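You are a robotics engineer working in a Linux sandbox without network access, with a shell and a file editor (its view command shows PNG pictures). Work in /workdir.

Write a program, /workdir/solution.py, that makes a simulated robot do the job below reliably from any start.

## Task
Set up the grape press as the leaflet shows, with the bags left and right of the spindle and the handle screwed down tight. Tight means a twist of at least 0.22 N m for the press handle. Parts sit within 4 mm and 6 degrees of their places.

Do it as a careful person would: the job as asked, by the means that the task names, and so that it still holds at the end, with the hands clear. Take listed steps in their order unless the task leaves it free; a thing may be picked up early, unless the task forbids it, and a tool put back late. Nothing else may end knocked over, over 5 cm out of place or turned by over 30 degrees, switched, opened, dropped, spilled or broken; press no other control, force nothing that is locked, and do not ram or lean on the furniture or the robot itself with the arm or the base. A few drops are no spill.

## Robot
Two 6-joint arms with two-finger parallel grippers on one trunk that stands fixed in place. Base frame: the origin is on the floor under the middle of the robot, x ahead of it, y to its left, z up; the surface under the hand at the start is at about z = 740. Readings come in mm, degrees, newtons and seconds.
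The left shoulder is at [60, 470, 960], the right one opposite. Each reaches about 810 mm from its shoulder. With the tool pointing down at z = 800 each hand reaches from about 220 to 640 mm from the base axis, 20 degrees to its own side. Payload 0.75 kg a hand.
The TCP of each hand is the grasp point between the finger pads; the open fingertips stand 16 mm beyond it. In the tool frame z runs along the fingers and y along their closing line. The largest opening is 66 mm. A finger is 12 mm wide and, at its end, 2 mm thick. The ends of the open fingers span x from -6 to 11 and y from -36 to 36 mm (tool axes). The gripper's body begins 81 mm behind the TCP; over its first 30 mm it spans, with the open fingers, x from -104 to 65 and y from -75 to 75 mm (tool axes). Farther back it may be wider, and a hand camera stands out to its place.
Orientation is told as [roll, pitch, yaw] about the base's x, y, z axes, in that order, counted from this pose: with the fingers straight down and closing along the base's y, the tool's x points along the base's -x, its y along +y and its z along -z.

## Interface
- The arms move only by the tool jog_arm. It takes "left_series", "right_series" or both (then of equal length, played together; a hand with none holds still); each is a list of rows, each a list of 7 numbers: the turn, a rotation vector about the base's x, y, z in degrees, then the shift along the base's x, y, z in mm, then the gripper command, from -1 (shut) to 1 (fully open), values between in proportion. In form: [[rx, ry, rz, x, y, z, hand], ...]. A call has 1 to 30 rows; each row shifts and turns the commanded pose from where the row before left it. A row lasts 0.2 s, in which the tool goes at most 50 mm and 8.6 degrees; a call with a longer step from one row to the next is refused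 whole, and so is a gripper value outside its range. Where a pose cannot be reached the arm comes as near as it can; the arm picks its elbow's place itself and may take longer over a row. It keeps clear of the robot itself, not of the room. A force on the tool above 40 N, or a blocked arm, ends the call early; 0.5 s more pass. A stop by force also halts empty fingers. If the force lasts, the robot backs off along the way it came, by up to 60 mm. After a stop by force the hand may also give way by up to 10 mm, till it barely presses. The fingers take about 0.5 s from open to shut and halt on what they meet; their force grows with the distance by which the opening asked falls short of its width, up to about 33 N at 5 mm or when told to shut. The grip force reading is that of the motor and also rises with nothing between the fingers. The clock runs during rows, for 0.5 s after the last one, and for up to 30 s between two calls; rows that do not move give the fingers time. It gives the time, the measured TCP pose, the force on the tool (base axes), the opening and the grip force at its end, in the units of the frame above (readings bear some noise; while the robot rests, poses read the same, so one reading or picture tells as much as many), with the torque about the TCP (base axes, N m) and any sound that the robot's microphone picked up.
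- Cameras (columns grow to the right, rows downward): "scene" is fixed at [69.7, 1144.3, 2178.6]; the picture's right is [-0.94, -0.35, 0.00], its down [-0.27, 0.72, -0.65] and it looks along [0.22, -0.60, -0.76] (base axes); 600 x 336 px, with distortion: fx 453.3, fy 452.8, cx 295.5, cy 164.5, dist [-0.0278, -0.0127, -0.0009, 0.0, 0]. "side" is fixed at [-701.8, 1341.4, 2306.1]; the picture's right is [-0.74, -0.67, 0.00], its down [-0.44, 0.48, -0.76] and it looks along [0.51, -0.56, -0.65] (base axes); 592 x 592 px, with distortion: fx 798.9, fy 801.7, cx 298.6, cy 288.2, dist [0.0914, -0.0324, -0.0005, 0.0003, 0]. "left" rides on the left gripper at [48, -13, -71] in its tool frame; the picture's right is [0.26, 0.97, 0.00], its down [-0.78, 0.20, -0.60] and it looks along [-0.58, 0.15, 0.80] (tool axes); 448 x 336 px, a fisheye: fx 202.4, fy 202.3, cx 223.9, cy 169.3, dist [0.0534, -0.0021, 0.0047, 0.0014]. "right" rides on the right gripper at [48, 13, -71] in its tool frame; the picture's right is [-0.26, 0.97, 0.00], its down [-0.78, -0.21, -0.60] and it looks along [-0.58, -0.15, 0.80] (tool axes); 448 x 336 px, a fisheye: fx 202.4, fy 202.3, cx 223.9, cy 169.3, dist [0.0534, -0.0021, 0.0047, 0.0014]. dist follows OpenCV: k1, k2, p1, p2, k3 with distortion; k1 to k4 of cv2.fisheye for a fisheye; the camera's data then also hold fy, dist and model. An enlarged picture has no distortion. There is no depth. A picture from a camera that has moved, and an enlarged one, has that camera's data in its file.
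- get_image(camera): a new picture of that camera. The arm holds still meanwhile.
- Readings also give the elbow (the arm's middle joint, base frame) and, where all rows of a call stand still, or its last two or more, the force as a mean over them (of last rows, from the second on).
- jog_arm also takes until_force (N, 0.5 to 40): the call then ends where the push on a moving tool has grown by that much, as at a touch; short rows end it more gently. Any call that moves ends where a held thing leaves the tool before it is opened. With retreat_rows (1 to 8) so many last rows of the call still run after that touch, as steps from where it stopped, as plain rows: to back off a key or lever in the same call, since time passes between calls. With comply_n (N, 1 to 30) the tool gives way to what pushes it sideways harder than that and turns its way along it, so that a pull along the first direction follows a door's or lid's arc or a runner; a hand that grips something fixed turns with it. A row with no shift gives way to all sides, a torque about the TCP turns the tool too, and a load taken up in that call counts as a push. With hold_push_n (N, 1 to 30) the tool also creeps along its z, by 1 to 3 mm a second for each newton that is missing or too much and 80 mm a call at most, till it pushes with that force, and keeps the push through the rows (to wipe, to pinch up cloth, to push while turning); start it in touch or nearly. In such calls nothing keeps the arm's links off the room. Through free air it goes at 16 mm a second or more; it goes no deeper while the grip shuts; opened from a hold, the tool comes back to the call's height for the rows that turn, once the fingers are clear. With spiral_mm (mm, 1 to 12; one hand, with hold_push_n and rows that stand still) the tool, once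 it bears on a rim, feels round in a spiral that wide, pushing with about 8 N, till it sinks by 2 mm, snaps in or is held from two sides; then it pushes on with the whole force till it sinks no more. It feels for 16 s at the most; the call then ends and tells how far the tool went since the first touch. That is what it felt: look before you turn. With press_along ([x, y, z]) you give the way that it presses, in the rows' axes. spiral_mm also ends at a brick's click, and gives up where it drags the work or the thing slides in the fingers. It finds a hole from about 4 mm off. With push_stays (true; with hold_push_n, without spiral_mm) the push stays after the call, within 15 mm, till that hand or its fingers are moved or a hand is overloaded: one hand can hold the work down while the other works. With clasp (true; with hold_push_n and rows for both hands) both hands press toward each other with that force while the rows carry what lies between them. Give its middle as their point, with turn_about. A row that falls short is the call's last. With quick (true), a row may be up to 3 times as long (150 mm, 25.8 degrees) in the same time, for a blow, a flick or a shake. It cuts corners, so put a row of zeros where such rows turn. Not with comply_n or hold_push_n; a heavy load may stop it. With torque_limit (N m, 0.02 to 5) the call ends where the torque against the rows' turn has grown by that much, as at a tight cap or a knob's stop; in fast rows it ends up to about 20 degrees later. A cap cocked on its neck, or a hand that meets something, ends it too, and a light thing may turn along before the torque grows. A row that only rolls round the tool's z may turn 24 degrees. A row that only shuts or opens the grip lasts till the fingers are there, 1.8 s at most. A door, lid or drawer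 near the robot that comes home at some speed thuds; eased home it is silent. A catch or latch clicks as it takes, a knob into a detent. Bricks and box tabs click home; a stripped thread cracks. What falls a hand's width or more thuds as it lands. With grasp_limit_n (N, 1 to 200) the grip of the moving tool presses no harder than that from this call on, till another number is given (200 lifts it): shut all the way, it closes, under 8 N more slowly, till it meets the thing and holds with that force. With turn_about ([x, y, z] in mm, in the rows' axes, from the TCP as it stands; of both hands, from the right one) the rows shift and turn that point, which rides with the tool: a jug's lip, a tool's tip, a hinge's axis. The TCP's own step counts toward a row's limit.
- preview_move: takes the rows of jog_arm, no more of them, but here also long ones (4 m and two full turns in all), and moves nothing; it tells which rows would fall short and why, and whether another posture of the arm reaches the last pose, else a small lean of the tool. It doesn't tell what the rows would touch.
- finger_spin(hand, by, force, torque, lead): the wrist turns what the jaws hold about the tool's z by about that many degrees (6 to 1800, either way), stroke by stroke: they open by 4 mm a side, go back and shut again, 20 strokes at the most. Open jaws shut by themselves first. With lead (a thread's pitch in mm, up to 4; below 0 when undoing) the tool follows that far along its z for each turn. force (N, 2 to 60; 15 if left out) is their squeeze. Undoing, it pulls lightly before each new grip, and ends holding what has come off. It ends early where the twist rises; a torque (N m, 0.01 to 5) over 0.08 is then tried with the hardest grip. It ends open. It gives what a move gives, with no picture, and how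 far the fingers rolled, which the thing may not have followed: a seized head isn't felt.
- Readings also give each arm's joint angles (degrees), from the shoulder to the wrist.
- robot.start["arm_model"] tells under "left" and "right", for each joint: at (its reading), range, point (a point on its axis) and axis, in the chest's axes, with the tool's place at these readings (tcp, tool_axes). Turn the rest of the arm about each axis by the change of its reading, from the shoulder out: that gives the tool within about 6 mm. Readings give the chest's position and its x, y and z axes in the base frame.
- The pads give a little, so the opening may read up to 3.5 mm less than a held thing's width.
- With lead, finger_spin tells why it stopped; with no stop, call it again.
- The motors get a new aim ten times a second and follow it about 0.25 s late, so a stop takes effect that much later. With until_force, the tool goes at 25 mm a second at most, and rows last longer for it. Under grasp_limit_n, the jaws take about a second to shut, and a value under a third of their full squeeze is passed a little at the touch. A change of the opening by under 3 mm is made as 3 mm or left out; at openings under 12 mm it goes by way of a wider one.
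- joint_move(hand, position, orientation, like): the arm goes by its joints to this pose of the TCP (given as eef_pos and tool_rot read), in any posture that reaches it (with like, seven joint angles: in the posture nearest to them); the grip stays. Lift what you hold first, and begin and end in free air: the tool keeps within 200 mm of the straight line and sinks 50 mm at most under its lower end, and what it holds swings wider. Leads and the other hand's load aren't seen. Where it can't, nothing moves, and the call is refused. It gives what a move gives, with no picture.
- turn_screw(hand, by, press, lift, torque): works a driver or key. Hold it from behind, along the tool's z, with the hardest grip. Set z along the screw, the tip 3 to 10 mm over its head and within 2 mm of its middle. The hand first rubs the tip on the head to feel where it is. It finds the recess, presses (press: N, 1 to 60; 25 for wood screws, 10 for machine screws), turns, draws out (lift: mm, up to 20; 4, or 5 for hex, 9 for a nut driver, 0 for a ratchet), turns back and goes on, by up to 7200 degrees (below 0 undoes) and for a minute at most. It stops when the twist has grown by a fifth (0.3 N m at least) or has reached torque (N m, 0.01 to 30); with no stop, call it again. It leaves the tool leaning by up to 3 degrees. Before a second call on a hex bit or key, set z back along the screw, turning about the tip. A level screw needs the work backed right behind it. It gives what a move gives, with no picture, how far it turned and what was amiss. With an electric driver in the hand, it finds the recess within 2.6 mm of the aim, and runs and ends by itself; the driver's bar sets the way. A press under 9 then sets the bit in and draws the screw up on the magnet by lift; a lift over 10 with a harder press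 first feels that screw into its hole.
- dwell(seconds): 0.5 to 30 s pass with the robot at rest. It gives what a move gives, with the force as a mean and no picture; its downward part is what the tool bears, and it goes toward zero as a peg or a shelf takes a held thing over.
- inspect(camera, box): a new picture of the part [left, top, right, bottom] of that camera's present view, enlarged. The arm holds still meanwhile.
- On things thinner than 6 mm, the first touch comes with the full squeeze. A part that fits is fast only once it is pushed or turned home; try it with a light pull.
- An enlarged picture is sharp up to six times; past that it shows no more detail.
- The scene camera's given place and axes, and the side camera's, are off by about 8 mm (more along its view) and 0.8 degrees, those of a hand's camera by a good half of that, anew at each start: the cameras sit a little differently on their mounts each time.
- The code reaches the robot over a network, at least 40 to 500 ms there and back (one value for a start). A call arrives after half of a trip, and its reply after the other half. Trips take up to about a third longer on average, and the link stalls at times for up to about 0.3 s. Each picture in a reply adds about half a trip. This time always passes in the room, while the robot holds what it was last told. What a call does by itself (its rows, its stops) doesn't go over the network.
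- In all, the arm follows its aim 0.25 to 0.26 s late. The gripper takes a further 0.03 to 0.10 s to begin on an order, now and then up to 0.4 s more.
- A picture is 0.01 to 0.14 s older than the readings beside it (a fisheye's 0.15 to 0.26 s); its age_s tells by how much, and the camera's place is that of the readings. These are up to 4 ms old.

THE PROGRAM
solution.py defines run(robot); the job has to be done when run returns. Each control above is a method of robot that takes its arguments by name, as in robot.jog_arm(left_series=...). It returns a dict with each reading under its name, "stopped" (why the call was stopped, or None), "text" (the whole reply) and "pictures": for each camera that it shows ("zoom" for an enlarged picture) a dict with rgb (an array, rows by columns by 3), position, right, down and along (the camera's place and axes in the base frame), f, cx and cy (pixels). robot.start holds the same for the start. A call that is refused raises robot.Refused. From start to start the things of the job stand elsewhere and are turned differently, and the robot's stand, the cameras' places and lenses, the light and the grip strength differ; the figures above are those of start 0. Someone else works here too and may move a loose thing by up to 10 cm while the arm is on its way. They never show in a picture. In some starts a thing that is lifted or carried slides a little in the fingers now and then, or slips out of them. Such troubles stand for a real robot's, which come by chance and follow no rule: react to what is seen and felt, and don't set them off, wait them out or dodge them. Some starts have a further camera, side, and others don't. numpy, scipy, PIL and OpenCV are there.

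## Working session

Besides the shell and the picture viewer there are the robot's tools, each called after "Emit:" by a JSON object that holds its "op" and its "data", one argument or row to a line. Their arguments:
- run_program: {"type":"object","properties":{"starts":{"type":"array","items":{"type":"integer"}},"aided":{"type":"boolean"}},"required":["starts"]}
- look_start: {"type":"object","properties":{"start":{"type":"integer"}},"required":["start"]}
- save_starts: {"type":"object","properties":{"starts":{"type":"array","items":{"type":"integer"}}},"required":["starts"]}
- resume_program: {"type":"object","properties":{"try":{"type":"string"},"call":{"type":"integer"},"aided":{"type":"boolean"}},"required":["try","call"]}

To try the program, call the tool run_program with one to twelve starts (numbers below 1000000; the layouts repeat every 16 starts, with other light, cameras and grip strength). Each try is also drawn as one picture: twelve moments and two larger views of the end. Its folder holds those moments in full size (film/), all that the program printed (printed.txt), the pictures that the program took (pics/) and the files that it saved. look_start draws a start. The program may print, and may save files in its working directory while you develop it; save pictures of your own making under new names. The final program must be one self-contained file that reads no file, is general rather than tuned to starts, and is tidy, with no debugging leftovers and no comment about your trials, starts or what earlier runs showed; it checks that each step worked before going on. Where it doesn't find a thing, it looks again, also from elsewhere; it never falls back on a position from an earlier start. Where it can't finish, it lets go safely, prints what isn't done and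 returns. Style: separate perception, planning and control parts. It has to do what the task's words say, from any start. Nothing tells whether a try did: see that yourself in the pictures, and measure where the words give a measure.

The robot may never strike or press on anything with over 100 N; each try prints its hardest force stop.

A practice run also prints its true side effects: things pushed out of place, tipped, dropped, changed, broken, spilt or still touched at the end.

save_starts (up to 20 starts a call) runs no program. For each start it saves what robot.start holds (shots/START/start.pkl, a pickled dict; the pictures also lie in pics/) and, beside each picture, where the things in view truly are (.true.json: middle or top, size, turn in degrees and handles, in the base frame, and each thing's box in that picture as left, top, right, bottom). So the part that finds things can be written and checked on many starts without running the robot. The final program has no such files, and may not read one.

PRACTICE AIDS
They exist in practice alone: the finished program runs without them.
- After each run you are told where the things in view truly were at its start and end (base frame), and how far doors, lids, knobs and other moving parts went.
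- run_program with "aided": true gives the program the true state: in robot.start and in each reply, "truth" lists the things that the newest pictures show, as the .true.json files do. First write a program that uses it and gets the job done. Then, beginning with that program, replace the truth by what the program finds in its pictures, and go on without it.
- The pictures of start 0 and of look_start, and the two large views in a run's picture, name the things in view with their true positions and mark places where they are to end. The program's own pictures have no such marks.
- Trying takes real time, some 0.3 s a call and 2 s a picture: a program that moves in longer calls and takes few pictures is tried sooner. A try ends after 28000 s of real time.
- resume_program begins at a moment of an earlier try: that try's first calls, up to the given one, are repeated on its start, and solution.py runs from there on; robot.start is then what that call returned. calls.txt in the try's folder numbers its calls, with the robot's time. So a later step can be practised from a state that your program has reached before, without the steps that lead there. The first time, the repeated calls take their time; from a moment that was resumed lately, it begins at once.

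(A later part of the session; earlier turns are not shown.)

```bash
cd /workdir; cat src/80_task.py src/75_handling.py
```

```text
# ======================================================================================
# The task
# ======================================================================================

class Assembly:
    """Sets the press up, step by step."""

    def __init__(self, cell):
        self.cell, self.handler = cell, Handler(cell)
        self.done = []  # the things in their places, in the leaflet's order
        self.failures, self.option = 0, None  # with the present part; and the hold that is being tried

    def places_left(self):
        return leaflet_places(self.cell.base)[len(self.done):]

    def rests(self):
        """Where the present part may be put down to be taken anew: a stave in a free socket or in the rack."""
        cell, (place, *later) = self.cell, self.places_left()
        if place.kind is not STAVE:
            return table_rests(place.kind, cell.base, cell.things)
        rests = [rest for rest in later if rest.kind is STAVE]
        rests += [Place(STAVE, upright(stave.pose, TABLE_Z + RACK_FLOOR), RACK_TOP - RACK_FLOOR) for stave in cell.vacated
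                  if stave.kind is STAVE and abs(stave.pose[2, 3] - TABLE_Z - RACK_FLOOR) < 3]
        return [rest for rest in rests if all(rest.miss(stave.pose)[0] > 15 for stave in cell.loose(STAVE))]

    def find_lost(self, place):
        """Look for parts that have gone astray: where they were last, where they were taken up, and in the place."""
        cell = self.cell
        for thing in cell.loose(place.kind):
            if thing.lost:
                taken_at = [before.pose for before in cell.vacated[-1:] if before.kind is thing.kind]
                near = [pose for pose in [*taken_at, *place.poses] if np.hypot(*(pose - thing.pose)[:2, 3]) < 40]
                arm = cell.find_again(thing, [thing.pose, *near])
                if arm and place.miss(thing.pose)[0] < 12:
                    self.handler.check(thing, [arm], [0.7, 0.7, 2, 2, 2, 1.5])

    def carry(self, place):
        """Bring a part to the place, or to a rest on the way there."""
        cell = self.cell
        carry = plan_carry(cell.models, cell.things, cell.loose(place.kind), place, self.rests)
        if carry is None:
            raise GiveUp(f"no hand can bring the {place.kind.name} to its place")
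        print(place.kind.name, 'call', cell.arms['left'].robot.n, carry.pick.hand, 'tilt', round(angle_between(carry.pick.grasp.pose[:3, 2], -UP)), 'w', round(carry.pick.grasp.width), 'drop', round(carry.drop_off.drop), 'cost %.1f' % carry.cost, carry.place is place)  # DEV
        self.option = carry.pick
        self.handler.pick(carry.thing, carry.pick)
        self.option = carry.drop_off
        self.handler.set_down(cell.arms[carry.pick.hand], carry.place, carry.drop_off)

    def carry_on(self, arm, place):
        """Set down what a hand still holds after trouble: in the place, or on a rest to take it anew."""
        cell = self.cell
        plan = self.failures % 4 < 3 and plan_drop_off(arm, cell.things, [place])
        plan = plan or plan_drop_off(arm, cell.things, self.rests()) or plan_drop_off(arm, cell.things, [place])
        if not plan:
            raise GiveUp(f"there is nowhere to put the {place.kind.name}")
        self.option = plan[1]
        self.handler.set_down(arm, *plan)

    def slide(self, bag, place):
        """Shift a bag that stands near its place. Tells whether a hand could get at it."""
        situation = Situation(self.cell.models, BAG, self.cell.others(bag))
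        self.option = cheapest(filter(None, situation.picks(bag.pose, gap=SLIDE_GAP)))
        if self.option:
            print('slide call', self.cell.arms['left'].robot.n, self.option.hand, 'tilt', round(angle_between(self.option.grasp.pose[:3, 2], -UP)), 'pad', apply(self.option.grasp.pose, PAD).round())  # DEV
            self.handler.slide(bag, self.option, place.pose)
        return bool(self.option)

    def install(self):
        """Work on the next place until a part is seen to sit in it."""
        cell = self.cell
        if self.failures % 4 == 2:
            cell.check_base()
        place, slides = self.places_left()[0], 0
        for arm in cell.arms.values():
            if arm.load:
                self.carry_on(arm, place)
        for _ in range(8):
            self.find_lost(place)
            thing = min(cell.loose(place.kind), key=lambda thing: place.miss(thing.pose)[0])
            distance, angle = place.miss(thing.pose)
            if distance < 12: print('   miss', round(distance, 1), round(angle, 1))  # DEV
            if place.kind is BAG and slides < 2 and distance < 12 and angle < 15 and (distance > 2.6 or angle > 3.5):
                slides += 1
                if self.slide(thing, place):
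                    continue
            if distance < 3.5 and angle < 5:
                print(f"The {place.kind.name} sits {distance:.1f} mm and {angle:.1f} degrees from its place.")
                thing.in_place = True
                return thing
            self.carry(place)
        raise Trouble(f"the {place.kind.name} does not sit well")

    def try_to_install(self):
        """Count the failures, and from the second on shun the postures at which they happened."""
        try:
            return self.install()
        except Trouble:
            self.failures += 1
            if self.failures > 1 and self.option:
                self.cell.models[self.option.hand].awkward.append(solve_joints(self.option.hand, self.option.tool()))
            raise

    def screw_down(self):
        washer, handle = self.done[-2:]
        twist = Winder(self.handler, handle, washer.pose[2, 3] + WASHER.height).tighten()
        print(f"The handle is tight: it took a twist of {twist:.2f} N m.")

    def build(self):
        while self.places_left():
            print('==', len(self.done))  # DEV
            self.done.append(self.cell.persist(self.try_to_install, attempts=12))
            self.failures, self.option = 0, None
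            for model in self.cell.models.values():
                model.awkward.clear()
            CHECKPOINT(f'done{len(self.done) - 1}', self)  # DEV
        self.cell.persist(self.screw_down, attempts=6)

    def withdraw(self):
        """Put down whatever a hand still holds, and take both arms out of the way."""
        cell = self.cell
        for arm in sorted(cell.arms.values(), key=lambda arm: not arm.load):
            plan = arm.load and plan_drop_off(arm, cell.things, table_rests(arm.load.kind, cell.base, cell.things))
            if plan:
                self.handler.set_down(arm, *plan)
            cell.park(arm)


def run(robot):
    cell = Workcell(robot)
    assembly = Assembly(cell)
    try:
        for step in (cell.wake, cell.calibrate_arms, cell.survey):
            cell.persist(step)
        CHECKPOINT('survey', assembly)  # DEV
        assembly.build()
        print("The press is set up.")
    except (GiveUp, robot.Refused) as reason:
        left = [place.kind.name for place in leaflet_places(np.eye(4))[len(assembly.done):]]
        print(f"Not done: {reason}. Still to do: {', '.join(left + ['tightening the handle'])}.")
        cell.recover()
    try:
        cell.persist(assembly.withdraw, attempts=5)
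    except (GiveUp, robot.Refused) as reason:
        print(f"The arms are not put away: {reason}.")


def raised(arm, pose, height=0.0):
    return solve_joints(arm.hand, shift(z=height) @ pose, JOINT_LOW[2])


def reachable_height(arm, pose, low, high):
    """The greatest height over a tool pose, between two, that is well within reach."""
    heights = np.linspace(low, high, 20)
    within = arm.model.room(solve_joints(arm.hand, np.array([shift(z=height) @ pose for height in heights]))) > 1
    return heights[within].max(initial=low)


def clearing_height(points, things, margin):
    """How far the points have to rise to pass over the things with a margin."""
    return max(0.0, Relief(things).depth(points, margin) + margin)


SLIDE_GAP = 9.0  # how much wider than a part the fingers open in a tight place
SETTLED = [0.7, 1.2, 0.7, 1, 1, 1]  # how far a load may have moved in the hand since it was last measured


class Handler:
    """Picks parts up and sets them down."""

    def __init__(self, cell):
        self.cell = cell

    def close_up(self, arm, thing, spread):
        """Measure a standing part with the camera of the hand that is over it. Returns the correction."""
        view = arm.picture(apply(thing.pose, thing.kind.corners), border=0.2)
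        view.screens = self.cell.screens(but=[thing])
        fit = best_fit(thing.kind, thing.pose, [view], spread, widenings=(1, 2))
        log('close', thing.kind.name, fit, thing.pose)  # DEV
        if fit.share < (0.35 if thing.in_place else 0.5):
            raise Trouble(f"the {thing.kind.name} is not where it was")
        correction, thing.pose = np.linalg.norm(fit.pose[:3, 3] - thing.pose[:3, 3]), fit.pose
        return correction

    def grip(self, thing, option, gap=None):
        """Shut a hand on a part where it lies. Returns the arm and the part's pose in its tool frame."""
        cell, arm, grasp = self.cell, self.cell.arms[option.hand], option.grasp
        twist, opening = inverse(thing.pose) @ option.part_pose, min(grasp.width + (gap or thing.kind.pick_gap), MAX_OPENING)

        def tool(height):
            return shift(z=height) @ thing.pose @ twist @ grasp.pose

        arm.open_to(opening)
        hover = clearing_height(apply(tool(0), GRIPPER[arm.hand].points(opening)), cell.things, 12)
        cell.travel(arm, raised(arm, tool(hover + 15)), [raised(arm, tool(0))])
        self.close_up(arm, thing, [0.4, 0.4, 3, 4, 4, 1.5])
        arm.settle(tool(hover - 6), PAD, 2.0)
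        if self.close_up(arm, thing, [0.4, 0.4, 2, 2, 2, 1]) > 2:
            arm.settle(tool(hover - 6), PAD, 2.0)
        arm.settle(tool(6), PAD, 1.2)
        arm.settle(tool(0), PAD, 1.2, 1.5, tries=3)
        print('   at grasp', arm.miss(tool(0), PAD).round(1))  # DEV
        arm.open_to(0)
        print('   shut', arm.opening, 'for', round(grasp.width, 1), arm.miss(tool(0), PAD).round(1))  # DEV
        askew = angle_between(twist[:3, 2], UP) > 1
        if not grasp.width - 7 < arm.opening < grasp.width + (9 if askew else 4):
            arm.open_to(opening)
            raise Trouble(f"the fingers did not shut on the {thing.kind.name}")
        held = inverse(arm.pose()) @ thing.pose @ twist
        held[1, 3] = inverse(grasp.pose)[1, 3]
        return arm, held

    def take_hold(self, thing, option, gap=None):
        thing.lost = True
        arm, held = self.grip(thing, option, gap)
        self.cell.things.remove(thing)
        self.cell.vacated.append(thing)
        arm.load, arm.held_width = Thing(thing.kind, held), arm.opening
        return arm

    def pick(self, thing, option):
        self.take_hold(thing, option).rise(30)

    def slide(self, thing, option, target):
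        """Move a standing part by a few millimetres without taking it up."""
        arm = self.take_hold(thing, option, SLIDE_GAP)
        self.touch_down(arm, target, 1.0)
        self.let_go(arm, None, target, stands=True)

    def post_watcher(self, arm, poses):
        """Put the other hand's camera where it sees how the load, at the last of these poses, swivels in the fingers."""
        cell, watcher, kind = self.cell, self.cell.arms[OTHER[arm.hand]], arm.load.kind
        postures = [raised(arm, pose @ inverse(arm.load.pose)) for pose in poses]
        middle = apply(poses[-1], kind.middle)
        looks = look_postures(watcher.model, middle, [210, 280, 350], range(15, 60, 10))
        looks = np.vstack([watcher.joints(), looks[np.random.default_rng(0).permutation(len(looks))[:600]]])
        free = cell.space(watcher, postures[0]).free(looks, 30)
        for posture in postures[1:]:
            free &= cell.space(watcher, posture).apart(looks) > 30
        looks = looks[free][:60]
        own, closing = arm.model.camera(postures[-1])[:3, 3], tool_pose(arm.hand, postures[-1])[:3, 1]
        screens = cell.screens(but=cell.arms.values()) + arm_solids(arm.hand, postures[-1], arm.opening)
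        points = apply(poses[-1], kind.points)
        merits = []
        for joints in looks:
            view = watcher.blank_view(joints)
            seen = view.frames(view.project(points), 25)
            seen &= ~hidden(view.eye, points, screens + GRIPPER[watcher.hand].solids(tool_pose(watcher.hand, joints), watcher.opening), 0)
            sight = view.eye - middle
            across = np.sin(np.radians(angle_between(sight, own - middle))) * abs(unit(sight) @ closing)
            merits.append(np.sqrt(seen.mean()) * (0.15 + across) * 400 / (250 + np.linalg.norm(sight))
                          + 0.08 * np.allclose(joints, watcher.joints()))
        for joints in looks[np.argsort(merits)[:-4:-1]]:
            if np.allclose(joints, watcher.joints()) or cell.go(watcher, joints):
                return watcher
        return None

    def anchored_view(self, arm, points, but=()):
        """An enlarged picture whose camera pose is corrected by what that camera sees of the base."""
        cell = self.cell
        whole = arm.picture(apply(cell.base, BASE.corners), border=0.02)
        view = arm.picture(points, wait=False)
        whole.screens = view.screens = cell.screens(but=cell.loose(BASE))
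        fit = fit_pose(BASE, cell.base, [whole, view], [0.15, 0.15, 0.15, 1.2, 1.2, 1.2], shift(*points.mean(0)))
        log('anchor', arm.hand, fit, cell.base)  # DEV
        view.doubt = np.full(3, 1.2)
        if fit.share > 0.5 and fit.count > 25:
            view.pose, view.doubt = cell.base @ inverse(fit.pose) @ view.pose, np.hypot(1.5 * fit.doubt[3:], 0.25)
        view.screens = cell.screens(but=[*but, *(arm.load for arm in cell.arms.values())])
        return view

    def measure_load(self, arm, watcher, near, spread):
        """Find how the part lies in the hand, in pictures that also show the pose it is near."""
        kind = arm.load.kind
        points = np.vstack([apply(pose, kind.corners) for pose in (arm.load_pose(), near)])
        views = [self.anchored_view(eye, points) for eye in (arm, watcher) if eye]
        fit = best_fit(kind, arm.load_pose(), views, spread, arm.pose() @ shift(*PAD))
        log('held', kind.name, fit, arm.load_pose())  # DEV
        if fit.share < 0.4:
            fit = best_fit(kind, arm.load_pose(), views, [8, 14, 5, 6, 4, 6], arm.pose() @ shift(*PAD), (1, 1, 2))
        if fit.share < 0.4:
            raise Trouble(f"the {kind.name} is not seen in the hand")
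        slide = inverse(arm.load_pose()) @ fit.pose
        arm.load.pose = inverse(arm.pose()) @ fit.pose
        if angle_between(slide[:3, 2], UP) > 8 or np.linalg.norm(apply(slide, kind.middle) - kind.middle) > 11:
            raise Trouble(f"the {kind.name} has slid in the fingers")

    def peck(self, arm, mouth, deep):
        """Press the load lightly toward a pose at a mouth. Tells whether it sank that deep."""
        sunk = -1.0
        trail = [(arm.load_pose()[:3, 3] - mouth[:3, 3]).round(1)]  # DEV
        for push in (0, 3, 6, 6, 6):
            arm.glide(shift(z=-max(sunk + 2, 1)) @ mouth @ inverse(arm.load.pose), arm.load.pose[:3, 3], push=push)
            before, sunk = sunk, mouth[2, 3] - arm.load_pose()[2, 3]
            trail.append((arm.load_pose()[:3, 3] - mouth[:3, 3]).round(1))  # DEV
            if sunk > deep or (push == 6 and sunk < max(1.5, before + 0.4)):
                break
        print('   peck', 'IN ' if sunk > deep else 'out', *trail)  # DEV
        return sunk > deep

    def enter(self, arm, watcher, place, target, deep):
        """Peck at a mouth until the load has sunk into it. Returns the target, moved to where it went in."""
        search, mouth = MouthSearch(), shift(z=place.mouth) @ target
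        for attempt in range(24):
            if attempt % 3 == 0:
                self.measure_load(arm, watcher, shift(z=-10) @ mouth, SETTLED)
            aim = shift(*search.best_spot()) @ mouth
            arm.hold_load_at(shift(z=3.5) @ aim, 0.7, 2.0, tries=3)
            entered = self.peck(arm, aim, deep)
            landing = arm.load_pose()[:2, 3] - mouth[:2, 3]
            if entered:
                return shift(*landing) @ target
            search.missed_at(landing)
            arm.glide(shift(z=4.5) @ aim @ inverse(arm.load.pose), arm.load.pose[:3, 3])
        raise Trouble(f"the {place.kind.name} does not go in")

    def lower(self, arm, target, height, tolerance):
        """Take the load straight down to a height over a pose, in short steps."""
        start = arm.load_pose()[2, 3] - target[2, 3]
        for level in np.linspace(start, height, int(max(start - height, 0) / 22) + 2)[1:]:
            arm.hold_load_at(shift(z=level) @ target, tolerance, 4.0, tries=2)
            print('   down', round(level), (arm.load_pose()[:3, 3] - target[:3, 3]).round(1))  # DEV

    def approach(self, arm, place, target):
        """Take the load to just over a place's mouth. Returns the hand that watches."""
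        cell, entry = self.cell, place.detour @ target
        tool = entry @ inverse(arm.load.pose)
        points = np.vstack([apply(entry, place.kind.points), apply(tool, GRIPPER[arm.hand].points(arm.opening))])
        hover = max(clearing_height(points, cell.things, 10), place.mouth + 10)
        way = [target, shift(z=hover + 15) @ entry, shift(z=place.mouth + 10) @ target]
        watcher = self.post_watcher(arm, way) if place.mouth else None
        cell.travel(arm, raised(arm, tool, hover + 15), [raised(arm, tool)])
        self.measure_load(arm, watcher, shift(z=hover - 20) @ entry, [2, 4, 2, 3, 2, 3])
        arm.hold_load_at(shift(z=reachable_height(arm, entry @ inverse(arm.load.pose), place.mouth + 10, hover)) @ entry, 1.5)
        self.lower(arm, entry, place.mouth + 7, 1.5)
        return watcher

    def insert(self, arm, watcher, place, target, drop):
        """Put the load into a socket or onto the spindle, and take it down until it may be let go."""
        guided = self.enter(arm, watcher, place, target, min(4.5, place.mouth - drop - 2))
        try:
            if place.play:
                self.lower(arm, target, drop + 1, 1.0)
            else:
                self.lower(arm, guided, drop + 1, 3.0)
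        except Blocked:
            if arm.load_pose()[2, 3] - target[2, 3] > place.kind.most_drop + 1:
                raise

    def touch_down(self, arm, target, height):
        """Hold the load just over a floor; it may meet the floor a little early."""
        try:
            arm.hold_load_at(shift(z=height) @ target, 0.9, 1.6, tries=8)
        except Blocked:
            if np.linalg.norm(arm.load_pose()[:3, 3] - target[:3, 3]) > height + 5:
                raise

    def stand(self, arm, watcher, place, target, drop):
        """Take the load down to a place that does not guide it."""
        if place.mouth:
            self.measure_load(arm, watcher, shift(z=place.mouth) @ target, SETTLED)
            arm.hold_load_at(shift(z=place.mouth + 7) @ target, 1.2)
            self.lower(arm, target, drop + 7, 1.2)
            self.measure_load(arm, watcher, target, SETTLED)
        self.touch_down(arm, target, drop + 2)

    def set_down(self, arm, place, option):
        """Take the load to a place and leave it there."""
        target = option.part_pose
        watcher = self.approach(arm, place, target)
        (self.insert if place.snug else self.stand)(arm, watcher, place, target, option.drop)
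        self.let_go(arm, watcher, target, stands=not place.snug)

    def let_go(self, arm, watcher, target, stands):
        print('   let go at', (arm.load_pose()[:3, 3] - target[:3, 3]).round(1))  # DEV
        thing = Thing(arm.load.kind, target)
        arm.load, thing.lost = None, True
        self.cell.things.append(thing)
        self.release(arm, thing)
        self.check(thing, filter(None, (arm, watcher)), [0.7, 0.7, 1.5, 1.5, 1.5, 1.5], stands)

    def release(self, arm, thing):
        """Open the hand and draw it up until the fingers are above the part."""
        arm.open_to(arm.opening + 2 + thing.kind.release_gap)
        height = clearing_height(apply(arm.pose(), GRIPPER[arm.hand].points(arm.opening)), [thing], 10)
        arm.glide(shift(z=height) @ arm.pose(), pace=5)

    def check(self, thing, eyes, spread, stands=False):
        """Measure, against the base, where a part has come to lie. One that stands should do so on its floor."""
        views = [self.anchored_view(eye, apply(thing.pose, thing.kind.corners), but=[thing]) for eye in eyes]
        fit = best_fit(thing.kind, thing.pose, views, spread)
        if stands:
            level = best_fit(thing.kind, thing.pose, views, [0.05, 0.05, 2, 2.5, 2.5, 0.1], widenings=(1, 2))
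            fit = level if level.share > fit.share - 0.15 else fit
        log('placed', thing.kind.name, fit, thing.pose)  # DEV
        if fit.share < 0.4:
            raise Trouble(f"the {thing.kind.name} is not where it was put")
        thing.found_at(fit.pose)


def log(what, name, fit, prior):  # DEV
    print('  ', what, name, 'share %.2f n %d' % (fit.share, fit.count), 'd', (fit.pose[:3, 3] - prior[:3, 3]).round(1), rotation_vector(fit.pose @ inverse(prior)).round(1), 'err', None if getattr(fit, 'truth', None) is None else fit.truth.round(1), 'doubt', fit.doubt.round(1))  # DEV
```

Emit:
{"op": "run_program", "data": {
  "starts": [64,65,66,67,68,69,70,73,76,78,79,71],
  "aided": true
}}

```text
start 64: the program ran to its end; ended at 563 s after 366 calls; force stops 0; side effects: none; picture: runs/034_start64/film.png
truly, at the start (base frame, mm): oak stave middle [365.0, 394.0, 803.0], turned -98.0 degrees; oak stave middle [359.0, 350.0, 803.0], turned -98.0 degrees; oak stave middle [353.0, 307.0, 803.0], turned -98.0 degrees; oak stave middle [346.0, 263.0, 803.0], turned -98.0 degrees; oak stave middle [444.0, 383.0, 803.0], turned -98.0 degrees; oak stave middle [438.0, 339.0, 803.0], turned -98.0 degrees; oak stave middle [432.0, 295.0, 803.0], turned -98.0 degrees; oak stave middle [426.0, 252.0, 803.0], turned -98.0 degrees; iron hoop middle [693.0, -330.0, 751.0], turned 89.0 degrees; grape bag middle [441.0, -168.0, 775.0], turned -67.0 degrees; grape bag middle [603.0, -175.0, 775.0], turned 83.0 degrees; pressing board middle [421.0, -392.0, 755.0], turned -180.0 degrees; spacer block middle [649.0, 244.0, 752.0], turned 40.0 degrees; spacer block middle [545.0, 233.0, 752.0], turned -142.0 degrees; thrust washer middle [612.0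, 401.0, 744.0], turned -2.0 degrees; press handle middle [329.0, -53.0, 753.0], turned -107.0 degrees
truly, at the end (base frame, mm): oak stave middle [365.0, 394.0, 803.0], turned -98.0 degrees; oak stave middle [359.0, 350.0, 803.0], turned -98.0 degrees; oak stave middle [353.0, 307.0, 803.0], turned -98.0 degrees; oak stave middle [346.0, 263.0, 803.0], turned -98.0 degrees; oak stave middle [444.0, 383.0, 803.0], turned -98.0 degrees; oak stave middle [438.0, 339.0, 803.0], turned -98.0 degrees; oak stave middle [432.0, 295.0, 803.0], turned -98.0 degrees; oak stave middle [426.0, 252.0, 803.0], turned -98.0 degrees; iron hoop middle [693.0, -330.0, 751.0], turned 89.0 degrees; grape bag middle [510.0, 80.0, 815.0], turned 90.0 degrees; grape bag middle [510.0, 20.0, 815.0], turned -90.0 degrees; pressing board middle [421.0, -392.0, 755.0], turned -180.0 degrees; spacer block middle [649.0, 244.0, 752.0], turned 40.0 degrees; spacer block middle [545.0, 233.0, 752.0], turned -142.0 degrees; thrust washer middle [612.0, 401.0, 744.0], turned -2.0 degrees; press handle middle [329.0, -53.0, 753.0], turned -107.0 degrees

start 65: the program ran to its end; ended at 574 s after 338 calls; force stops 0; side effects: gp pan is still touched; picture: runs/034_start65/film.png
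truly, at the start (base frame, mm): oak stave middle [392.0, 286.0, 803.0], turned -92.0 degrees; oak stave middle [390.0, 242.0, 803.0], turned -92.0 degrees; oak stave middle [389.0, 198.0, 803.0], turned -92.0 degrees; oak stave middle [387.0, 154.0, 803.0], turned -92.0 degrees; oak stave middle [471.0, 283.0, 803.0], turned -92.0 degrees; oak stave middle [470.0, 239.0, 803.0], turned -92.0 degrees; oak stave middle [469.0, 195.0, 803.0], turned -92.0 degrees; oak stave middle [467.0, 151.0, 803.0], turned -92.0 degrees; iron hoop middle [725.0, -402.0, 751.0], turned 172.0 degrees; grape bag middle [354.0, -190.0, 775.0], turned -178.0 degrees; grape bag middle [598.0, -249.0, 775.0], turned 102.0 degrees; pressing board middle [514.0, -387.0, 755.0], turned 119.0 degrees; spacer block middle [637.0, 177.0, 752.0], turned 138.0 degrees; spacer block middle [600.0, 324.0, 752.0], turned -142.0 degrees; thrust washer middle [403.0, 398.0, 744.0], turned 90.0 degrees; press handle middle [368.0, 7.0, 753.0], turned -105.0 degrees
truly, at the end (base frame, mm): oak stave middle [392.0, 286.0, 803.0], turned -92.0 degrees; oak stave middle [390.0, 242.0, 803.0], turned -92.0 degrees; oak stave middle [389.0, 198.0, 803.0], turned -92.0 degrees; oak stave middle [387.0, 154.0, 803.0], turned -92.0 degrees; oak stave middle [471.0, 283.0, 803.0], turned -92.0 degrees; oak stave middle [470.0, 239.0, 803.0], turned -92.0 degrees; oak stave middle [469.0, 195.0, 803.0], turned -92.0 degrees; oak stave middle [467.0, 151.0, 803.0], turned -92.0 degrees; iron hoop middle [725.0, -402.0, 751.0], turned 172.0 degrees; grape bag middle [560.0, -18.0, 815.0], turned 89.0 degrees; grape bag middle [560.0, -80.0, 815.0], turned -90.0 degrees; pressing board middle [514.0, -387.0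, 755.0], turned 119.0 degrees; spacer block middle [637.0, 177.0, 752.0], turned 138.0 degrees; spacer block middle [600.0, 324.0, 752.0], turned -142.0 degrees; thrust washer middle [403.0, 398.0, 744.0], turned 90.0 degrees; press handle middle [368.0, 7.0, 753.0], turned -105.0 degrees

start 66: the program ran to its end; ended at 492 s after 345 calls; force stops 0; side effects: none; picture: runs/034_start66/film.png
truly, at the start (base frame, mm): oak stave middle [365.0, 275.0, 803.0], turned -98.0 degrees; oak stave middle [359.0, 232.0, 803.0], turned -98.0 degrees; oak stave middle [353.0, 188.0, 803.0], turned -98.0 degrees; oak stave middle [348.0, 144.0, 803.0], turned -98.0 degrees; oak stave middle [445.0, 264.0, 803.0], turned -98.0 degrees; oak stave middle [439.0, 221.0, 803.0], turned -98.0 degrees; oak stave middle [433.0, 177.0, 803.0], turned -98.0 degrees; oak stave middle [427.0, 134.0, 803.0], turned -98.0 degrees; iron hoop middle [657.0, -430.0, 751.0], turned 70.0 degrees; grape bag middle [418.0, -217.0, 775.0], turned 78.0 degrees; grape bag middle [612.0, -249.0, 775.0], turned -57.0 degrees; pressing board middle [424.0, -408.0, 755.0], turned 94.0 degrees; spacer block middle [574.0, 308.0, 752.0], turned -57.0 degrees; spacer block middle [614.0, 202.0, 752.0], turned -167.0 degrees; thrust washer middle [689.0, 348.0, 744.0], turned -7.0 degrees; press handle middle [318.0, -135.0, 753.0], turned -93.0 degrees
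truly, at the end (base frame, mm): oak stave middle [365.0, 275.0, 803.0], turned -98.0 degrees; oak stave middle [359.0, 232.0, 803.0], turned -98.0 degrees; oak stave middle [353.0, 188.0, 803.0], turned -98.0 degrees; oak stave middle [348.0, 144.0, 803.0], turned -98.0 degrees; oak stave middle [445.0, 264.0, 803.0], turned -98.0 degrees; oak stave middle [439.0, 221.0, 803.0], turned -98.0 degrees; oak stave middle [433.0, 177.0, 803.0], turned -98.0 degrees; oak stave middle [427.0, 134.0, 803.0], turned -98.0 degrees; iron hoop middle [657.0, -430.0, 751.0], turned 70.0 degrees; grape bag middle [510.0, -20.0, 815.0], turned 90.0 degrees; grape bag middle [510.0, -82.0, 815.0], turned -90.0 degrees; pressing board middle [424.0, -408.0, 755.0], turned 94.0 degrees; spacer block middle [574.0, 308.0, 752.0], turned -57.0 degrees; spacer block middle [614.0, 202.0, 752.0], turned -167.0 degrees; thrust washer middle [689.0, 348.0, 744.0], turned -7.0 degrees; press handle middle [318.0, -135.0, 753.0], turned -93.0 degrees

start 67: the program ran to its end; ended at 524 s after 323 calls; force stops 0; side effects: gp pan is still touched; picture: runs/034_start67/film.png
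truly, at the start (base frame, mm): oak stave middle [449.0, 324.0, 803.0], turned -110.0 degrees; oak stave middle [434.0, 283.0, 803.0], turned -110.0 degrees; oak stave middle [419.0, 242.0, 803.0], turned -110.0 degrees; oak stave middle [404.0, 200.0, 803.0], turned -110.0 degrees; oak stave middle [524.0, 297.0, 803.0], turned -110.0 degrees; oak stave middle [509.0, 256.0, 803.0], turned -110.0 degrees; oak stave middle [495.0, 215.0, 803.0], turned -110.0 degrees; oak stave middle [480.0, 173.0, 803.0], turned -110.0 degrees; iron hoop middle [613.0, -365.0, 751.0], turned 67.0 degrees; grape bag middle [407.0, -260.0, 775.0], turned 139.0 degrees; grape bag middle [617.0, -200.0, 775.0], turned -102.0 degrees; pressing board middle [419.0, -460.0, 755.0], turned 103.0 degrees; spacer block middle [636.0, 239.0, 752.0], turned -120.0 degrees; spacer block middle [426.0, 465.0, 752.0], turned -48.0 degrees; thrust washer middle [645.0, 379.0, 744.0], turned 27.0 degrees; press handle middle [375.0, -54.0, 753.0], turned 84.0 degrees
truly, at the end (base frame, mm): oak stave middle [449.0, 324.0, 803.0], turned -110.0 degrees; oak stave middle [434.0, 283.0, 803.0], turned -110.0 degrees; oak stave middle [419.0, 242.0, 803.0], turned -110.0 degrees; oak stave middle [404.0, 200.0, 803.0], turned -110.0 degrees; oak stave middle [524.0, 297.0, 803.0], turned -110.0 degrees; oak stave middle [509.0, 256.0, 803.0], turned -110.0 degrees; oak stave middle [495.0, 215.0, 803.0], turned -110.0 degrees; oak stave middle [480.0, 173.0, 803.0], turned -110.0 degrees; iron hoop middle [613.0, -365.0, 751.0], turned 67.0 degrees; grape bag middle [561.0, 29.0, 815.0], turned 90.0 degrees; grape bag middle [559.0, -31.0, 815.0], turned -90.0 degrees; pressing board middle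 [419.0, -460.0, 755.0], turned 103.0 degrees; spacer block middle [636.0, 239.0, 752.0], turned -120.0 degrees; spacer block middle [426.0, 465.0, 752.0], turned -48.0 degrees; thrust washer middle [645.0, 379.0, 744.0], turned 27.0 degrees; press handle middle [375.0, -54.0, 753.0], turned 84.0 degrees

start 68: the program ran to its end; ended at 440 s after 303 calls; force stops 0; side effects: gp pan is still touched; picture: runs/034_start68/film.png
truly, at the start (base frame, mm): oak stave middle [431.0, 292.0, 803.0], turned -105.0 degrees; oak stave middle [419.0, 249.0, 803.0], turned -105.0 degrees; oak stave middle [408.0, 207.0, 803.0], turned -105.0 degrees; oak stave middle [396.0, 164.0, 803.0], turned -105.0 degrees; oak stave middle [508.0, 271.0, 803.0], turned -105.0 degrees; oak stave middle [496.0, 229.0, 803.0], turned -105.0 degrees; oak stave middle [485.0, 186.0, 803.0], turned -105.0 degrees; oak stave middle [474.0, 144.0, 803.0], turned -105.0 degrees; iron hoop middle [596.0, -409.0, 751.0], turned 67.0 degrees; grape bag middle [417.0, -245.0, 775.0], turned -115.0 degrees; grape bag middle [578.0, -196.0, 775.0], turned -91.0 degrees; pressing board middle [393.0, -379.0, 755.0], turned 92.0 degrees; spacer block middle [610.0, 167.0, 752.0], turned 66.0 degrees; spacer block middle [384.0, 383.0, 752.0], turned -34.0 degrees; thrust washer middle [661.0, 400.0, 744.0], turned 94.0 degrees; press handle middle [364.0, 4.0, 753.0], turned -79.0 degrees
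truly, at the end (base frame, mm): oak stave middle [431.0, 292.0, 803.0], turned -105.0 degrees; oak stave middle [419.0, 249.0, 803.0], turned -105.0 degrees; oak stave middle [408.0, 207.0, 803.0], turned -105.0 degrees; oak stave middle [396.0, 164.0, 803.0], turned -105.0 degrees; oak stave middle [508.0, 271.0, 803.0], turned -105.0 degrees; oak stave middle [496.0, 229.0, 803.0], turned -105.0 degrees; oak stave middle [485.0, 186.0, 803.0], turned -105.0 degrees; oak stave middle [474.0, 144.0, 803.0], turned -105.0 degrees; iron hoop middle [596.0, -409.0, 751.0], turned 67.0 degrees; grape bag middle [560.0, -18.0, 815.0], turned 89.0 degrees; grape bag middle [559.0, -81.0, 815.0], turned -90.0 degrees; pressing board middle [393.0, -379.0, 755.0], turned 92.0 degrees; spacer block middle [610.0, 167.0, 752.0], turned 66.0 degrees; spacer block middle [384.0, 383.0, 752.0], turned -34.0 degrees; thrust washer middle [661.0, 400.0, 744.0], turned 94.0 degrees; press handle middle [364.0, 4.0, 753.0], turned -79.0 degrees

start 69: the program ran to its end; ended at 552 s after 307 calls; force stops 0; side effects: gp pan is still touched; picture: runs/034_start69/film.png
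truly, at the start (base frame, mm): oak stave middle [417.0, 341.0, 803.0], turned -95.0 degrees; oak stave middle [413.0, 297.0, 803.0], turned -95.0 degrees; oak stave middle [409.0, 253.0, 803.0], turned -95.0 degrees; oak stave middle [405.0, 209.0, 803.0], turned -95.0 degrees; oak stave middle [497.0, 333.0, 803.0], turned -95.0 degrees; oak stave middle [493.0, 289.0, 803.0], turned -95.0 degrees; oak stave middle [489.0, 245.0, 803.0], turned -95.0 degrees; oak stave middle [484.0, 202.0, 803.0], turned -95.0 degrees; iron hoop middle [734.0, -372.0, 751.0], turned -30.0 degrees; grape bag middle [432.0, -218.0, 775.0], turned 79.0 degrees; grape bag middle [570.0, -260.0, 775.0], turned 10.0 degrees; pressing board middle [502.0, -418.0, 755.0], turned -5.0 degrees; spacer block middle [652.0, 380.0, 752.0], turned -79.0 degrees; spacer block middle [618.0, 287.0, 752.0], turned 58.0 degrees; thrust washer middle [608.0, 105.0, 744.0], turned 112.0 degrees; press handle middle [359.0, -48.0, 753.0], turned -90.0 degrees
truly, at the end (base frame, mm): oak stave middle [417.0, 341.0, 803.0], turned -95.0 degrees; oak stave middle [413.0, 297.0, 803.0], turned -95.0 degrees; oak stave middle [409.0, 253.0, 803.0], turned -95.0 degrees; oak stave middle [405.0, 209.0, 803.0], turned -95.0 degrees; oak stave middle [497.0, 333.0, 803.0], turned -95.0 degrees; oak stave middle [493.0, 289.0, 803.0], turned -95.0 degrees; oak stave middle [489.0, 245.0, 803.0], turned -95.0 degrees; oak stave middle [484.0, 202.0, 803.0], turned -95.0 degrees; iron hoop middle [734.0, -372.0, 751.0], turned -30.0 degrees; grape bag middle [561.0, -18.0, 815.0], turned 88.0 degrees; grape bag middle [561.0, -80.0, 815.0], turned -90.0 degrees; pressing board middle [502.0, -418.0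, 755.0], turned -5.0 degrees; spacer block middle [652.0, 380.0, 752.0], turned -79.0 degrees; spacer block middle [618.0, 287.0, 752.0], turned 58.0 degrees; thrust washer middle [608.0, 105.0, 744.0], turned 112.0 degrees; press handle middle [359.0, -48.0, 753.0], turned -90.0 degrees

start 70: the program ran to its end; ended at 1055 s after 555 calls; force stops 0; side effects: none; picture: runs/034_start70/film.png
truly, at the start (base frame, mm): oak stave middle [399.0, 322.0, 803.0], turned -74.0 degrees; oak stave middle [411.0, 280.0, 803.0], turned -74.0 degrees; oak stave middle [423.0, 238.0, 803.0], turned -74.0 degrees; oak stave middle [436.0, 195.0, 803.0], turned -74.0 degrees; oak stave middle [476.0, 344.0, 803.0], turned -74.0 degrees; oak stave middle [488.0, 302.0, 803.0], turned -74.0 degrees; oak stave middle [500.0, 260.0, 803.0], turned -74.0 degrees; oak stave middle [512.0, 217.0, 803.0], turned -74.0 degrees; iron hoop middle [696.0, -322.0, 751.0], turned -169.0 degrees; grape bag middle [526.0, -248.0, 775.0], turned -157.0 degrees; grape bag middle [637.0, -156.0, 775.0], turned 91.0 degrees; pressing board middle [482.0, -430.0, 755.0], turned -108.0 degrees; spacer block middle [541.0, 442.0, 752.0], turned -177.0 degrees; spacer block middle [759.0, 335.0, 752.0], turned -153.0 degrees; thrust washer middle [657.0, 191.0, 744.0], turned -31.0 degrees; press handle middle [382.0, -64.0, 753.0], turned -100.0 degrees
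truly, at the end (base frame, mm): oak stave middle [399.0, 322.0, 803.0], turned -74.0 degrees; oak stave middle [411.0, 280.0, 803.0], turned -74.0 degrees; oak stave middle [423.0, 238.0, 803.0], turned -74.0 degrees; oak stave middle [436.0, 195.0, 803.0], turned -74.0 degrees; oak stave middle [476.0, 344.0, 803.0], turned -74.0 degrees; oak stave middle [488.0, 302.0, 803.0], turned -74.0 degrees; oak stave middle [500.0, 260.0, 803.0], turned -74.0 degrees; oak stave middle [512.0, 217.0, 803.0], turned -74.0 degrees; iron hoop middle [696.0, -322.0, 751.0], turned -169.0 degrees; grape bag middle [560.0, 32.0, 815.0], turned 90.0 degrees; grape bag middle [459.0, -212.0, 763.0], turned -90.0 degrees; pressing board middle [482.0, -430.0, 755.0], turned -108.0 degrees; spacer block middle [541.0, 442.0, 752.0], turned -177.0 degrees; spacer block middle [759.0, 335.0, 752.0], turned -153.0 degrees; thrust washer middle [657.0, 191.0, 744.0], turned -31.0 degrees; press handle middle [382.0, -64.0, 753.0], turned -100.0 degrees

start 73: the program ran to its end; ended at 488 s after 299 calls; force stops 0; side effects: none; picture: runs/034_start73/film.png
truly, at the start (base frame, mm): oak stave middle [338.0, 201.0, 803.0], turned -91.0 degrees; oak stave middle [337.0, 157.0, 803.0], turned -91.0 degrees; oak stave middle [335.0, 113.0, 803.0], turned -91.0 degrees; oak stave middle [334.0, 69.0, 803.0], turned -91.0 degrees; oak stave middle [418.0, 199.0, 803.0], turned -91.0 degrees; oak stave middle [417.0, 155.0, 803.0], turned -91.0 degrees; oak stave middle [415.0, 111.0, 803.0], turned -91.0 degrees; oak stave middle [414.0, 67.0, 803.0], turned -91.0 degrees; iron hoop middle [612.0, -571.0, 751.0], turned -156.0 degrees; grape bag middle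 [433.0, -377.0, 775.0], turned 127.0 degrees; grape bag middle [545.0, -377.0, 775.0], turned -16.0 degrees; pressing board middle [406.0, -519.0, 755.0], turned -78.0 degrees; spacer block middle [625.0, 249.0, 752.0], turned 61.0 degrees; spacer block middle [400.0, 281.0, 752.0], turned -90.0 degrees; thrust washer middle [559.0, 107.0, 744.0], turned -54.0 degrees; press handle middle [311.0, -102.0, 753.0], turned 99.0 degrees
truly, at the end (base frame, mm): oak stave middle [338.0, 201.0, 803.0], turned -91.0 degrees; oak stave middle [337.0, 157.0, 803.0], turned -91.0 degrees; oak stave middle [335.0, 113.0, 803.0], turned -91.0 degrees; oak stave middle [334.0, 69.0, 803.0], turned -91.0 degrees; oak stave middle [418.0, 199.0, 803.0], turned -91.0 degrees; oak stave middle [417.0, 155.0, 803.0], turned -91.0 degrees; oak stave middle [415.0, 111.0, 803.0], turned -91.0 degrees; oak stave middle [414.0, 67.0, 803.0], turned -91.0 degrees; iron hoop middle [612.0, -571.0, 751.0], turned -156.0 degrees; grape bag middle [509.0, -179.0, 815.0], turned -90.0 degrees; grape bag middle [510.0, -118.0, 815.0], turned 91.0 degrees; pressing board middle [406.0, -519.0, 755.0], turned -78.0 degrees; spacer block middle [625.0, 249.0, 752.0], turned 61.0 degrees; spacer block middle [400.0, 281.0, 752.0], turned -90.0 degrees; thrust washer middle [559.0, 107.0, 744.0], turned -54.0 degrees; press handle middle [311.0, -102.0, 753.0], turned 99.0 degrees

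start 76: the program ran to its end; ended at 418 s after 304 calls; force stops 0; side effects: gp pan is still touched; picture: runs/034_start76/film.png
truly, at the start (base frame, mm): oak stave middle [353.0, 163.0, 803.0], turned -93.0 degrees; oak stave middle [350.0, 119.0, 803.0], turned -93.0 degrees; oak stave middle [348.0, 75.0, 803.0], turned -93.0 degrees; oak stave middle [345.0, 31.0, 803.0], turned -93.0 degrees; oak stave middle [432.0, 159.0, 803.0], turned -93.0 degrees; oak stave middle [430.0, 115.0, 803.0], turned -93.0 degrees; oak stave middle [428.0, 71.0, 803.0], turned -93.0 degrees; oak stave middle [425.0, 27.0, 803.0], turned -93.0 degrees; iron hoop middle [574.0, -584.0, 751.0], turned -22.0 degrees; grape bag middle [443.0, -300.0, 775.0], turned -85.0 degrees; grape bag middle [528.0, -400.0, 775.0], turned 79.0 degrees; pressing board middle [370.0, -534.0, 755.0], turned -161.0 degrees; spacer block middle [642.0, 243.0, 752.0], turned 17.0 degrees; spacer block middle [560.0, 205.0, 752.0], turned 50.0 degrees; thrust washer middle [592.0, 92.0, 744.0], turned -56.0 degrees; press handle middle [320.0, -175.0, 753.0], turned 83.0 degrees
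truly, at the end (base frame, mm): oak stave middle [353.0, 163.0, 803.0], turned -93.0 degrees; oak stave middle [350.0, 119.0, 803.0], turned -93.0 degrees; oak stave middle [348.0, 75.0, 803.0], turned -93.0 degrees; oak stave middle [345.0, 31.0, 803.0], turned -93.0 degrees; oak stave middle [432.0, 159.0, 803.0], turned -93.0 degrees; oak stave middle [430.0, 115.0, 803.0], turned -93.0 degrees; oak stave middle [428.0, 71.0, 803.0], turned -93.0 degrees; oak stave middle [425.0, 27.0, 803.0], turned -93.0 degrees; iron hoop middle [574.0, -584.0, 751.0], turned -22.0 degrees; grape bag middle [510.0, -120.0, 815.0], turned 89.0 degrees; grape bag middle [513.0, -179.0, 815.0], turned -88.0 degrees; pressing board middle [370.0, -534.0, 755.0], turned -161.0 degrees; spacer block middle [642.0, 243.0, 752.0], turned 17.0 degrees; spacer block middle [560.0, 205.0, 752.0], turned 50.0 degrees; thrust washer middle [592.0, 92.0, 744.0], turned -56.0 degrees; press handle middle [320.0, -175.0, 753.0], turned 83.0 degrees

start 78: the program ran to its end; ended at 621 s after 389 calls; force stops 0; side effects: none; picture: runs/034_start78/film.png
truly, at the start (base frame, mm): oak stave middle [328.0, 401.0, 803.0], turned -86.0 degrees; oak stave middle [331.0, 357.0, 803.0], turned -86.0 degrees; oak stave middle [334.0, 313.0, 803.0], turned -86.0 degrees; oak stave middle [337.0, 270.0, 803.0], turned -86.0 degrees; oak stave middle [408.0, 407.0, 803.0], turned -86.0 degrees; oak stave middle [411.0, 363.0, 803.0], turned -86.0 degrees; oak stave middle [414.0, 319.0, 803.0], turned -86.0 degrees; oak stave middle [417.0, 275.0, 803.0], turned -86.0 degrees; iron hoop middle [562.0, -320.0, 751.0], turned -180.0 degrees; grape bag middle [391.0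, -96.0, 775.0], turned 89.0 degrees; grape bag middle [607.0, -132.0, 775.0], turned 32.0 degrees; pressing board middle [358.0, -321.0, 755.0], turned 95.0 degrees; spacer block middle [554.0, 400.0, 752.0], turned 15.0 degrees; spacer block middle [557.0, 238.0, 752.0], turned 168.0 degrees; thrust washer middle [652.0, 334.0, 744.0], turned 50.0 degrees; press handle middle [332.0, 57.0, 753.0], turned -88.0 degrees
truly, at the end (base frame, mm): oak stave middle [328.0, 401.0, 803.0], turned -86.0 degrees; oak stave middle [331.0, 357.0, 803.0], turned -86.0 degrees; oak stave middle [334.0, 313.0, 803.0], turned -86.0 degrees; oak stave middle [337.0, 270.0, 803.0], turned -86.0 degrees; oak stave middle [408.0, 407.0, 803.0], turned -86.0 degrees; oak stave middle [411.0, 363.0, 803.0], turned -86.0 degrees; oak stave middle [414.0, 319.0, 803.0], turned -86.0 degrees; oak stave middle [417.0, 275.0, 803.0], turned -86.0 degrees; iron hoop middle [562.0, -320.0, 751.0], turned -180.0 degrees; grape bag middle [510.0, 79.0, 815.0], turned 90.0 degrees; grape bag middle [511.0, 20.0, 815.0], turned -91.0 degrees; pressing board middle [358.0, -321.0, 755.0], turned 95.0 degrees; spacer block middle [554.0, 400.0, 752.0], turned 15.0 degrees; spacer block middle [557.0, 238.0, 752.0], turned 168.0 degrees; thrust washer middle [652.0, 334.0, 744.0], turned 50.0 degrees; press handle middle [332.0, 57.0, 753.0], turned -88.0 degrees

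start 79: the program ran to its end; ended at 414 s after 299 calls; force stops 0; side effects: gp pan is still touched; picture: runs/034_start79/film.png
truly, at the start (base frame, mm): oak stave middle [488.0, 219.0, 803.0], turned -86.0 degrees; oak stave middle [491.0, 175.0, 803.0], turned -86.0 degrees; oak stave middle [494.0, 131.0, 803.0], turned -86.0 degrees; oak stave middle [497.0, 87.0, 803.0], turned -86.0 degrees; oak stave middle [568.0, 224.0, 803.0], turned -86.0 degrees; oak stave middle [571.0, 180.0, 803.0], turned -86.0 degrees; oak stave middle [574.0, 136.0, 803.0], turned -86.0 degrees; oak stave middle [577.0, 92.0, 803.0], turned -86.0 degrees; iron hoop middle [726.0, -470.0, 751.0], turned 20.0 degrees; grape bag middle [442.0, -331.0, 775.0], turned -130.0 degrees; grape bag middle [658.0, -293.0, 775.0], turned -139.0 degrees; pressing board middle [468.0, -482.0, 755.0], turned -132.0 degrees; spacer block middle [444.0, 318.0, 752.0], turned 116.0 degrees; spacer block middle [675.0, 371.0, 752.0], turned -12.0 degrees; thrust washer middle [744.0, 246.0, 744.0], turned 151.0 degrees; press handle middle [332.0, -139.0, 753.0], turned -123.0 degrees
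truly, at the end (base frame, mm): oak stave middle [488.0, 219.0, 803.0], turned -86.0 degrees; oak stave middle [491.0, 175.0, 803.0], turned -86.0 degrees; oak stave middle [494.0, 131.0, 803.0], turned -86.0 degrees; oak stave middle [497.0, 87.0, 803.0], turned -86.0 degrees; oak stave middle [568.0, 224.0, 803.0], turned -86.0 degrees; oak stave middle [571.0, 180.0, 803.0], turned -86.0 degrees; oak stave middle [574.0, 136.0, 803.0], turned -86.0 degrees; oak stave middle [577.0, 92.0, 803.0], turned -86.0 degrees; iron hoop middle [726.0, -470.0, 751.0], turned 20.0 degrees; grape bag middle [558.0, -68.0, 815.0], turned 92.0 degrees; grape bag middle [560.0, -130.0, 815.0], turned -90.0 degrees; pressing board middle [468.0, -482.0, 755.0], turned -132.0 degrees; spacer block middle [444.0, 318.0, 752.0], turned 116.0 degrees; spacer block middle [675.0, 371.0, 752.0], turned -12.0 degrees; thrust washer middle [744.0, 246.0, 744.0], turned 151.0 degrees; press handle middle [332.0, -139.0, 753.0], turned -123.0 degrees

start 71: the program ran to its end; ended at 470 s after 287 calls; force stops 0; side effects: none; picture: runs/034_start71/film.png
truly, at the start (base frame, mm): oak stave middle [421.0, 269.0, 803.0], turned -88.0 degrees; oak stave middle [423.0, 225.0, 803.0], turned -88.0 degrees; oak stave middle [424.0, 181.0, 803.0], turned -88.0 degrees; oak stave middle [425.0, 137.0, 803.0], turned -88.0 degrees; oak stave middle [501.0, 272.0, 803.0], turned -88.0 degrees; oak stave middle [503.0, 228.0, 803.0], turned -88.0 degrees; oak stave middle [504.0, 184.0, 803.0], turned -88.0 degrees; oak stave middle [505.0, 140.0, 803.0], turned -88.0 degrees; iron hoop middle [682.0, -533.0, 751.0], turned 8.0 degrees; grape bag middle [494.0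, -293.0, 775.0], turned -168.0 degrees; grape bag middle [654.0, -280.0, 775.0], turned -63.0 degrees; pressing board middle [464.0, -514.0, 755.0], turned -111.0 degrees; spacer block middle [599.0, 67.0, 752.0], turned 81.0 degrees; spacer block middle [625.0, 176.0, 752.0], turned 4.0 degrees; thrust washer middle [371.0, 65.0, 744.0], turned 22.0 degrees; press handle middle [384.0, -218.0, 753.0], turned -79.0 degrees
truly, at the end (base frame, mm): oak stave middle [421.0, 269.0, 803.0], turned -88.0 degrees; oak stave middle [423.0, 225.0, 803.0], turned -88.0 degrees; oak stave middle [424.0, 181.0, 803.0], turned -88.0 degrees; oak stave middle [425.0, 137.0, 803.0], turned -88.0 degrees; oak stave middle [501.0, 272.0, 803.0], turned -88.0 degrees; oak stave middle [503.0, 228.0, 803.0], turned -88.0 degrees; oak stave middle [504.0, 184.0, 803.0], turned -88.0 degrees; oak stave middle [505.0, 140.0, 803.0], turned -88.0 degrees; iron hoop middle [682.0, -533.0, 751.0], turned 8.0 degrees; grape bag middle [561.0, -70.0, 815.0], turned 90.0 degrees; grape bag middle [561.0, -129.0, 815.0], turned -89.0 degrees; pressing board middle [464.0, -514.0, 755.0], turned -111.0 degrees; spacer block middle [599.0, 67.0, 752.0], turned 81.0 degrees; spacer block middle [625.0, 176.0, 752.0], turned 4.0 degrees; thrust washer middle [371.0, 65.0, 744.0], turned 22.0 degrees; press handle middle [384.0, -218.0, 753.0], turned -79.0 degrees
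```

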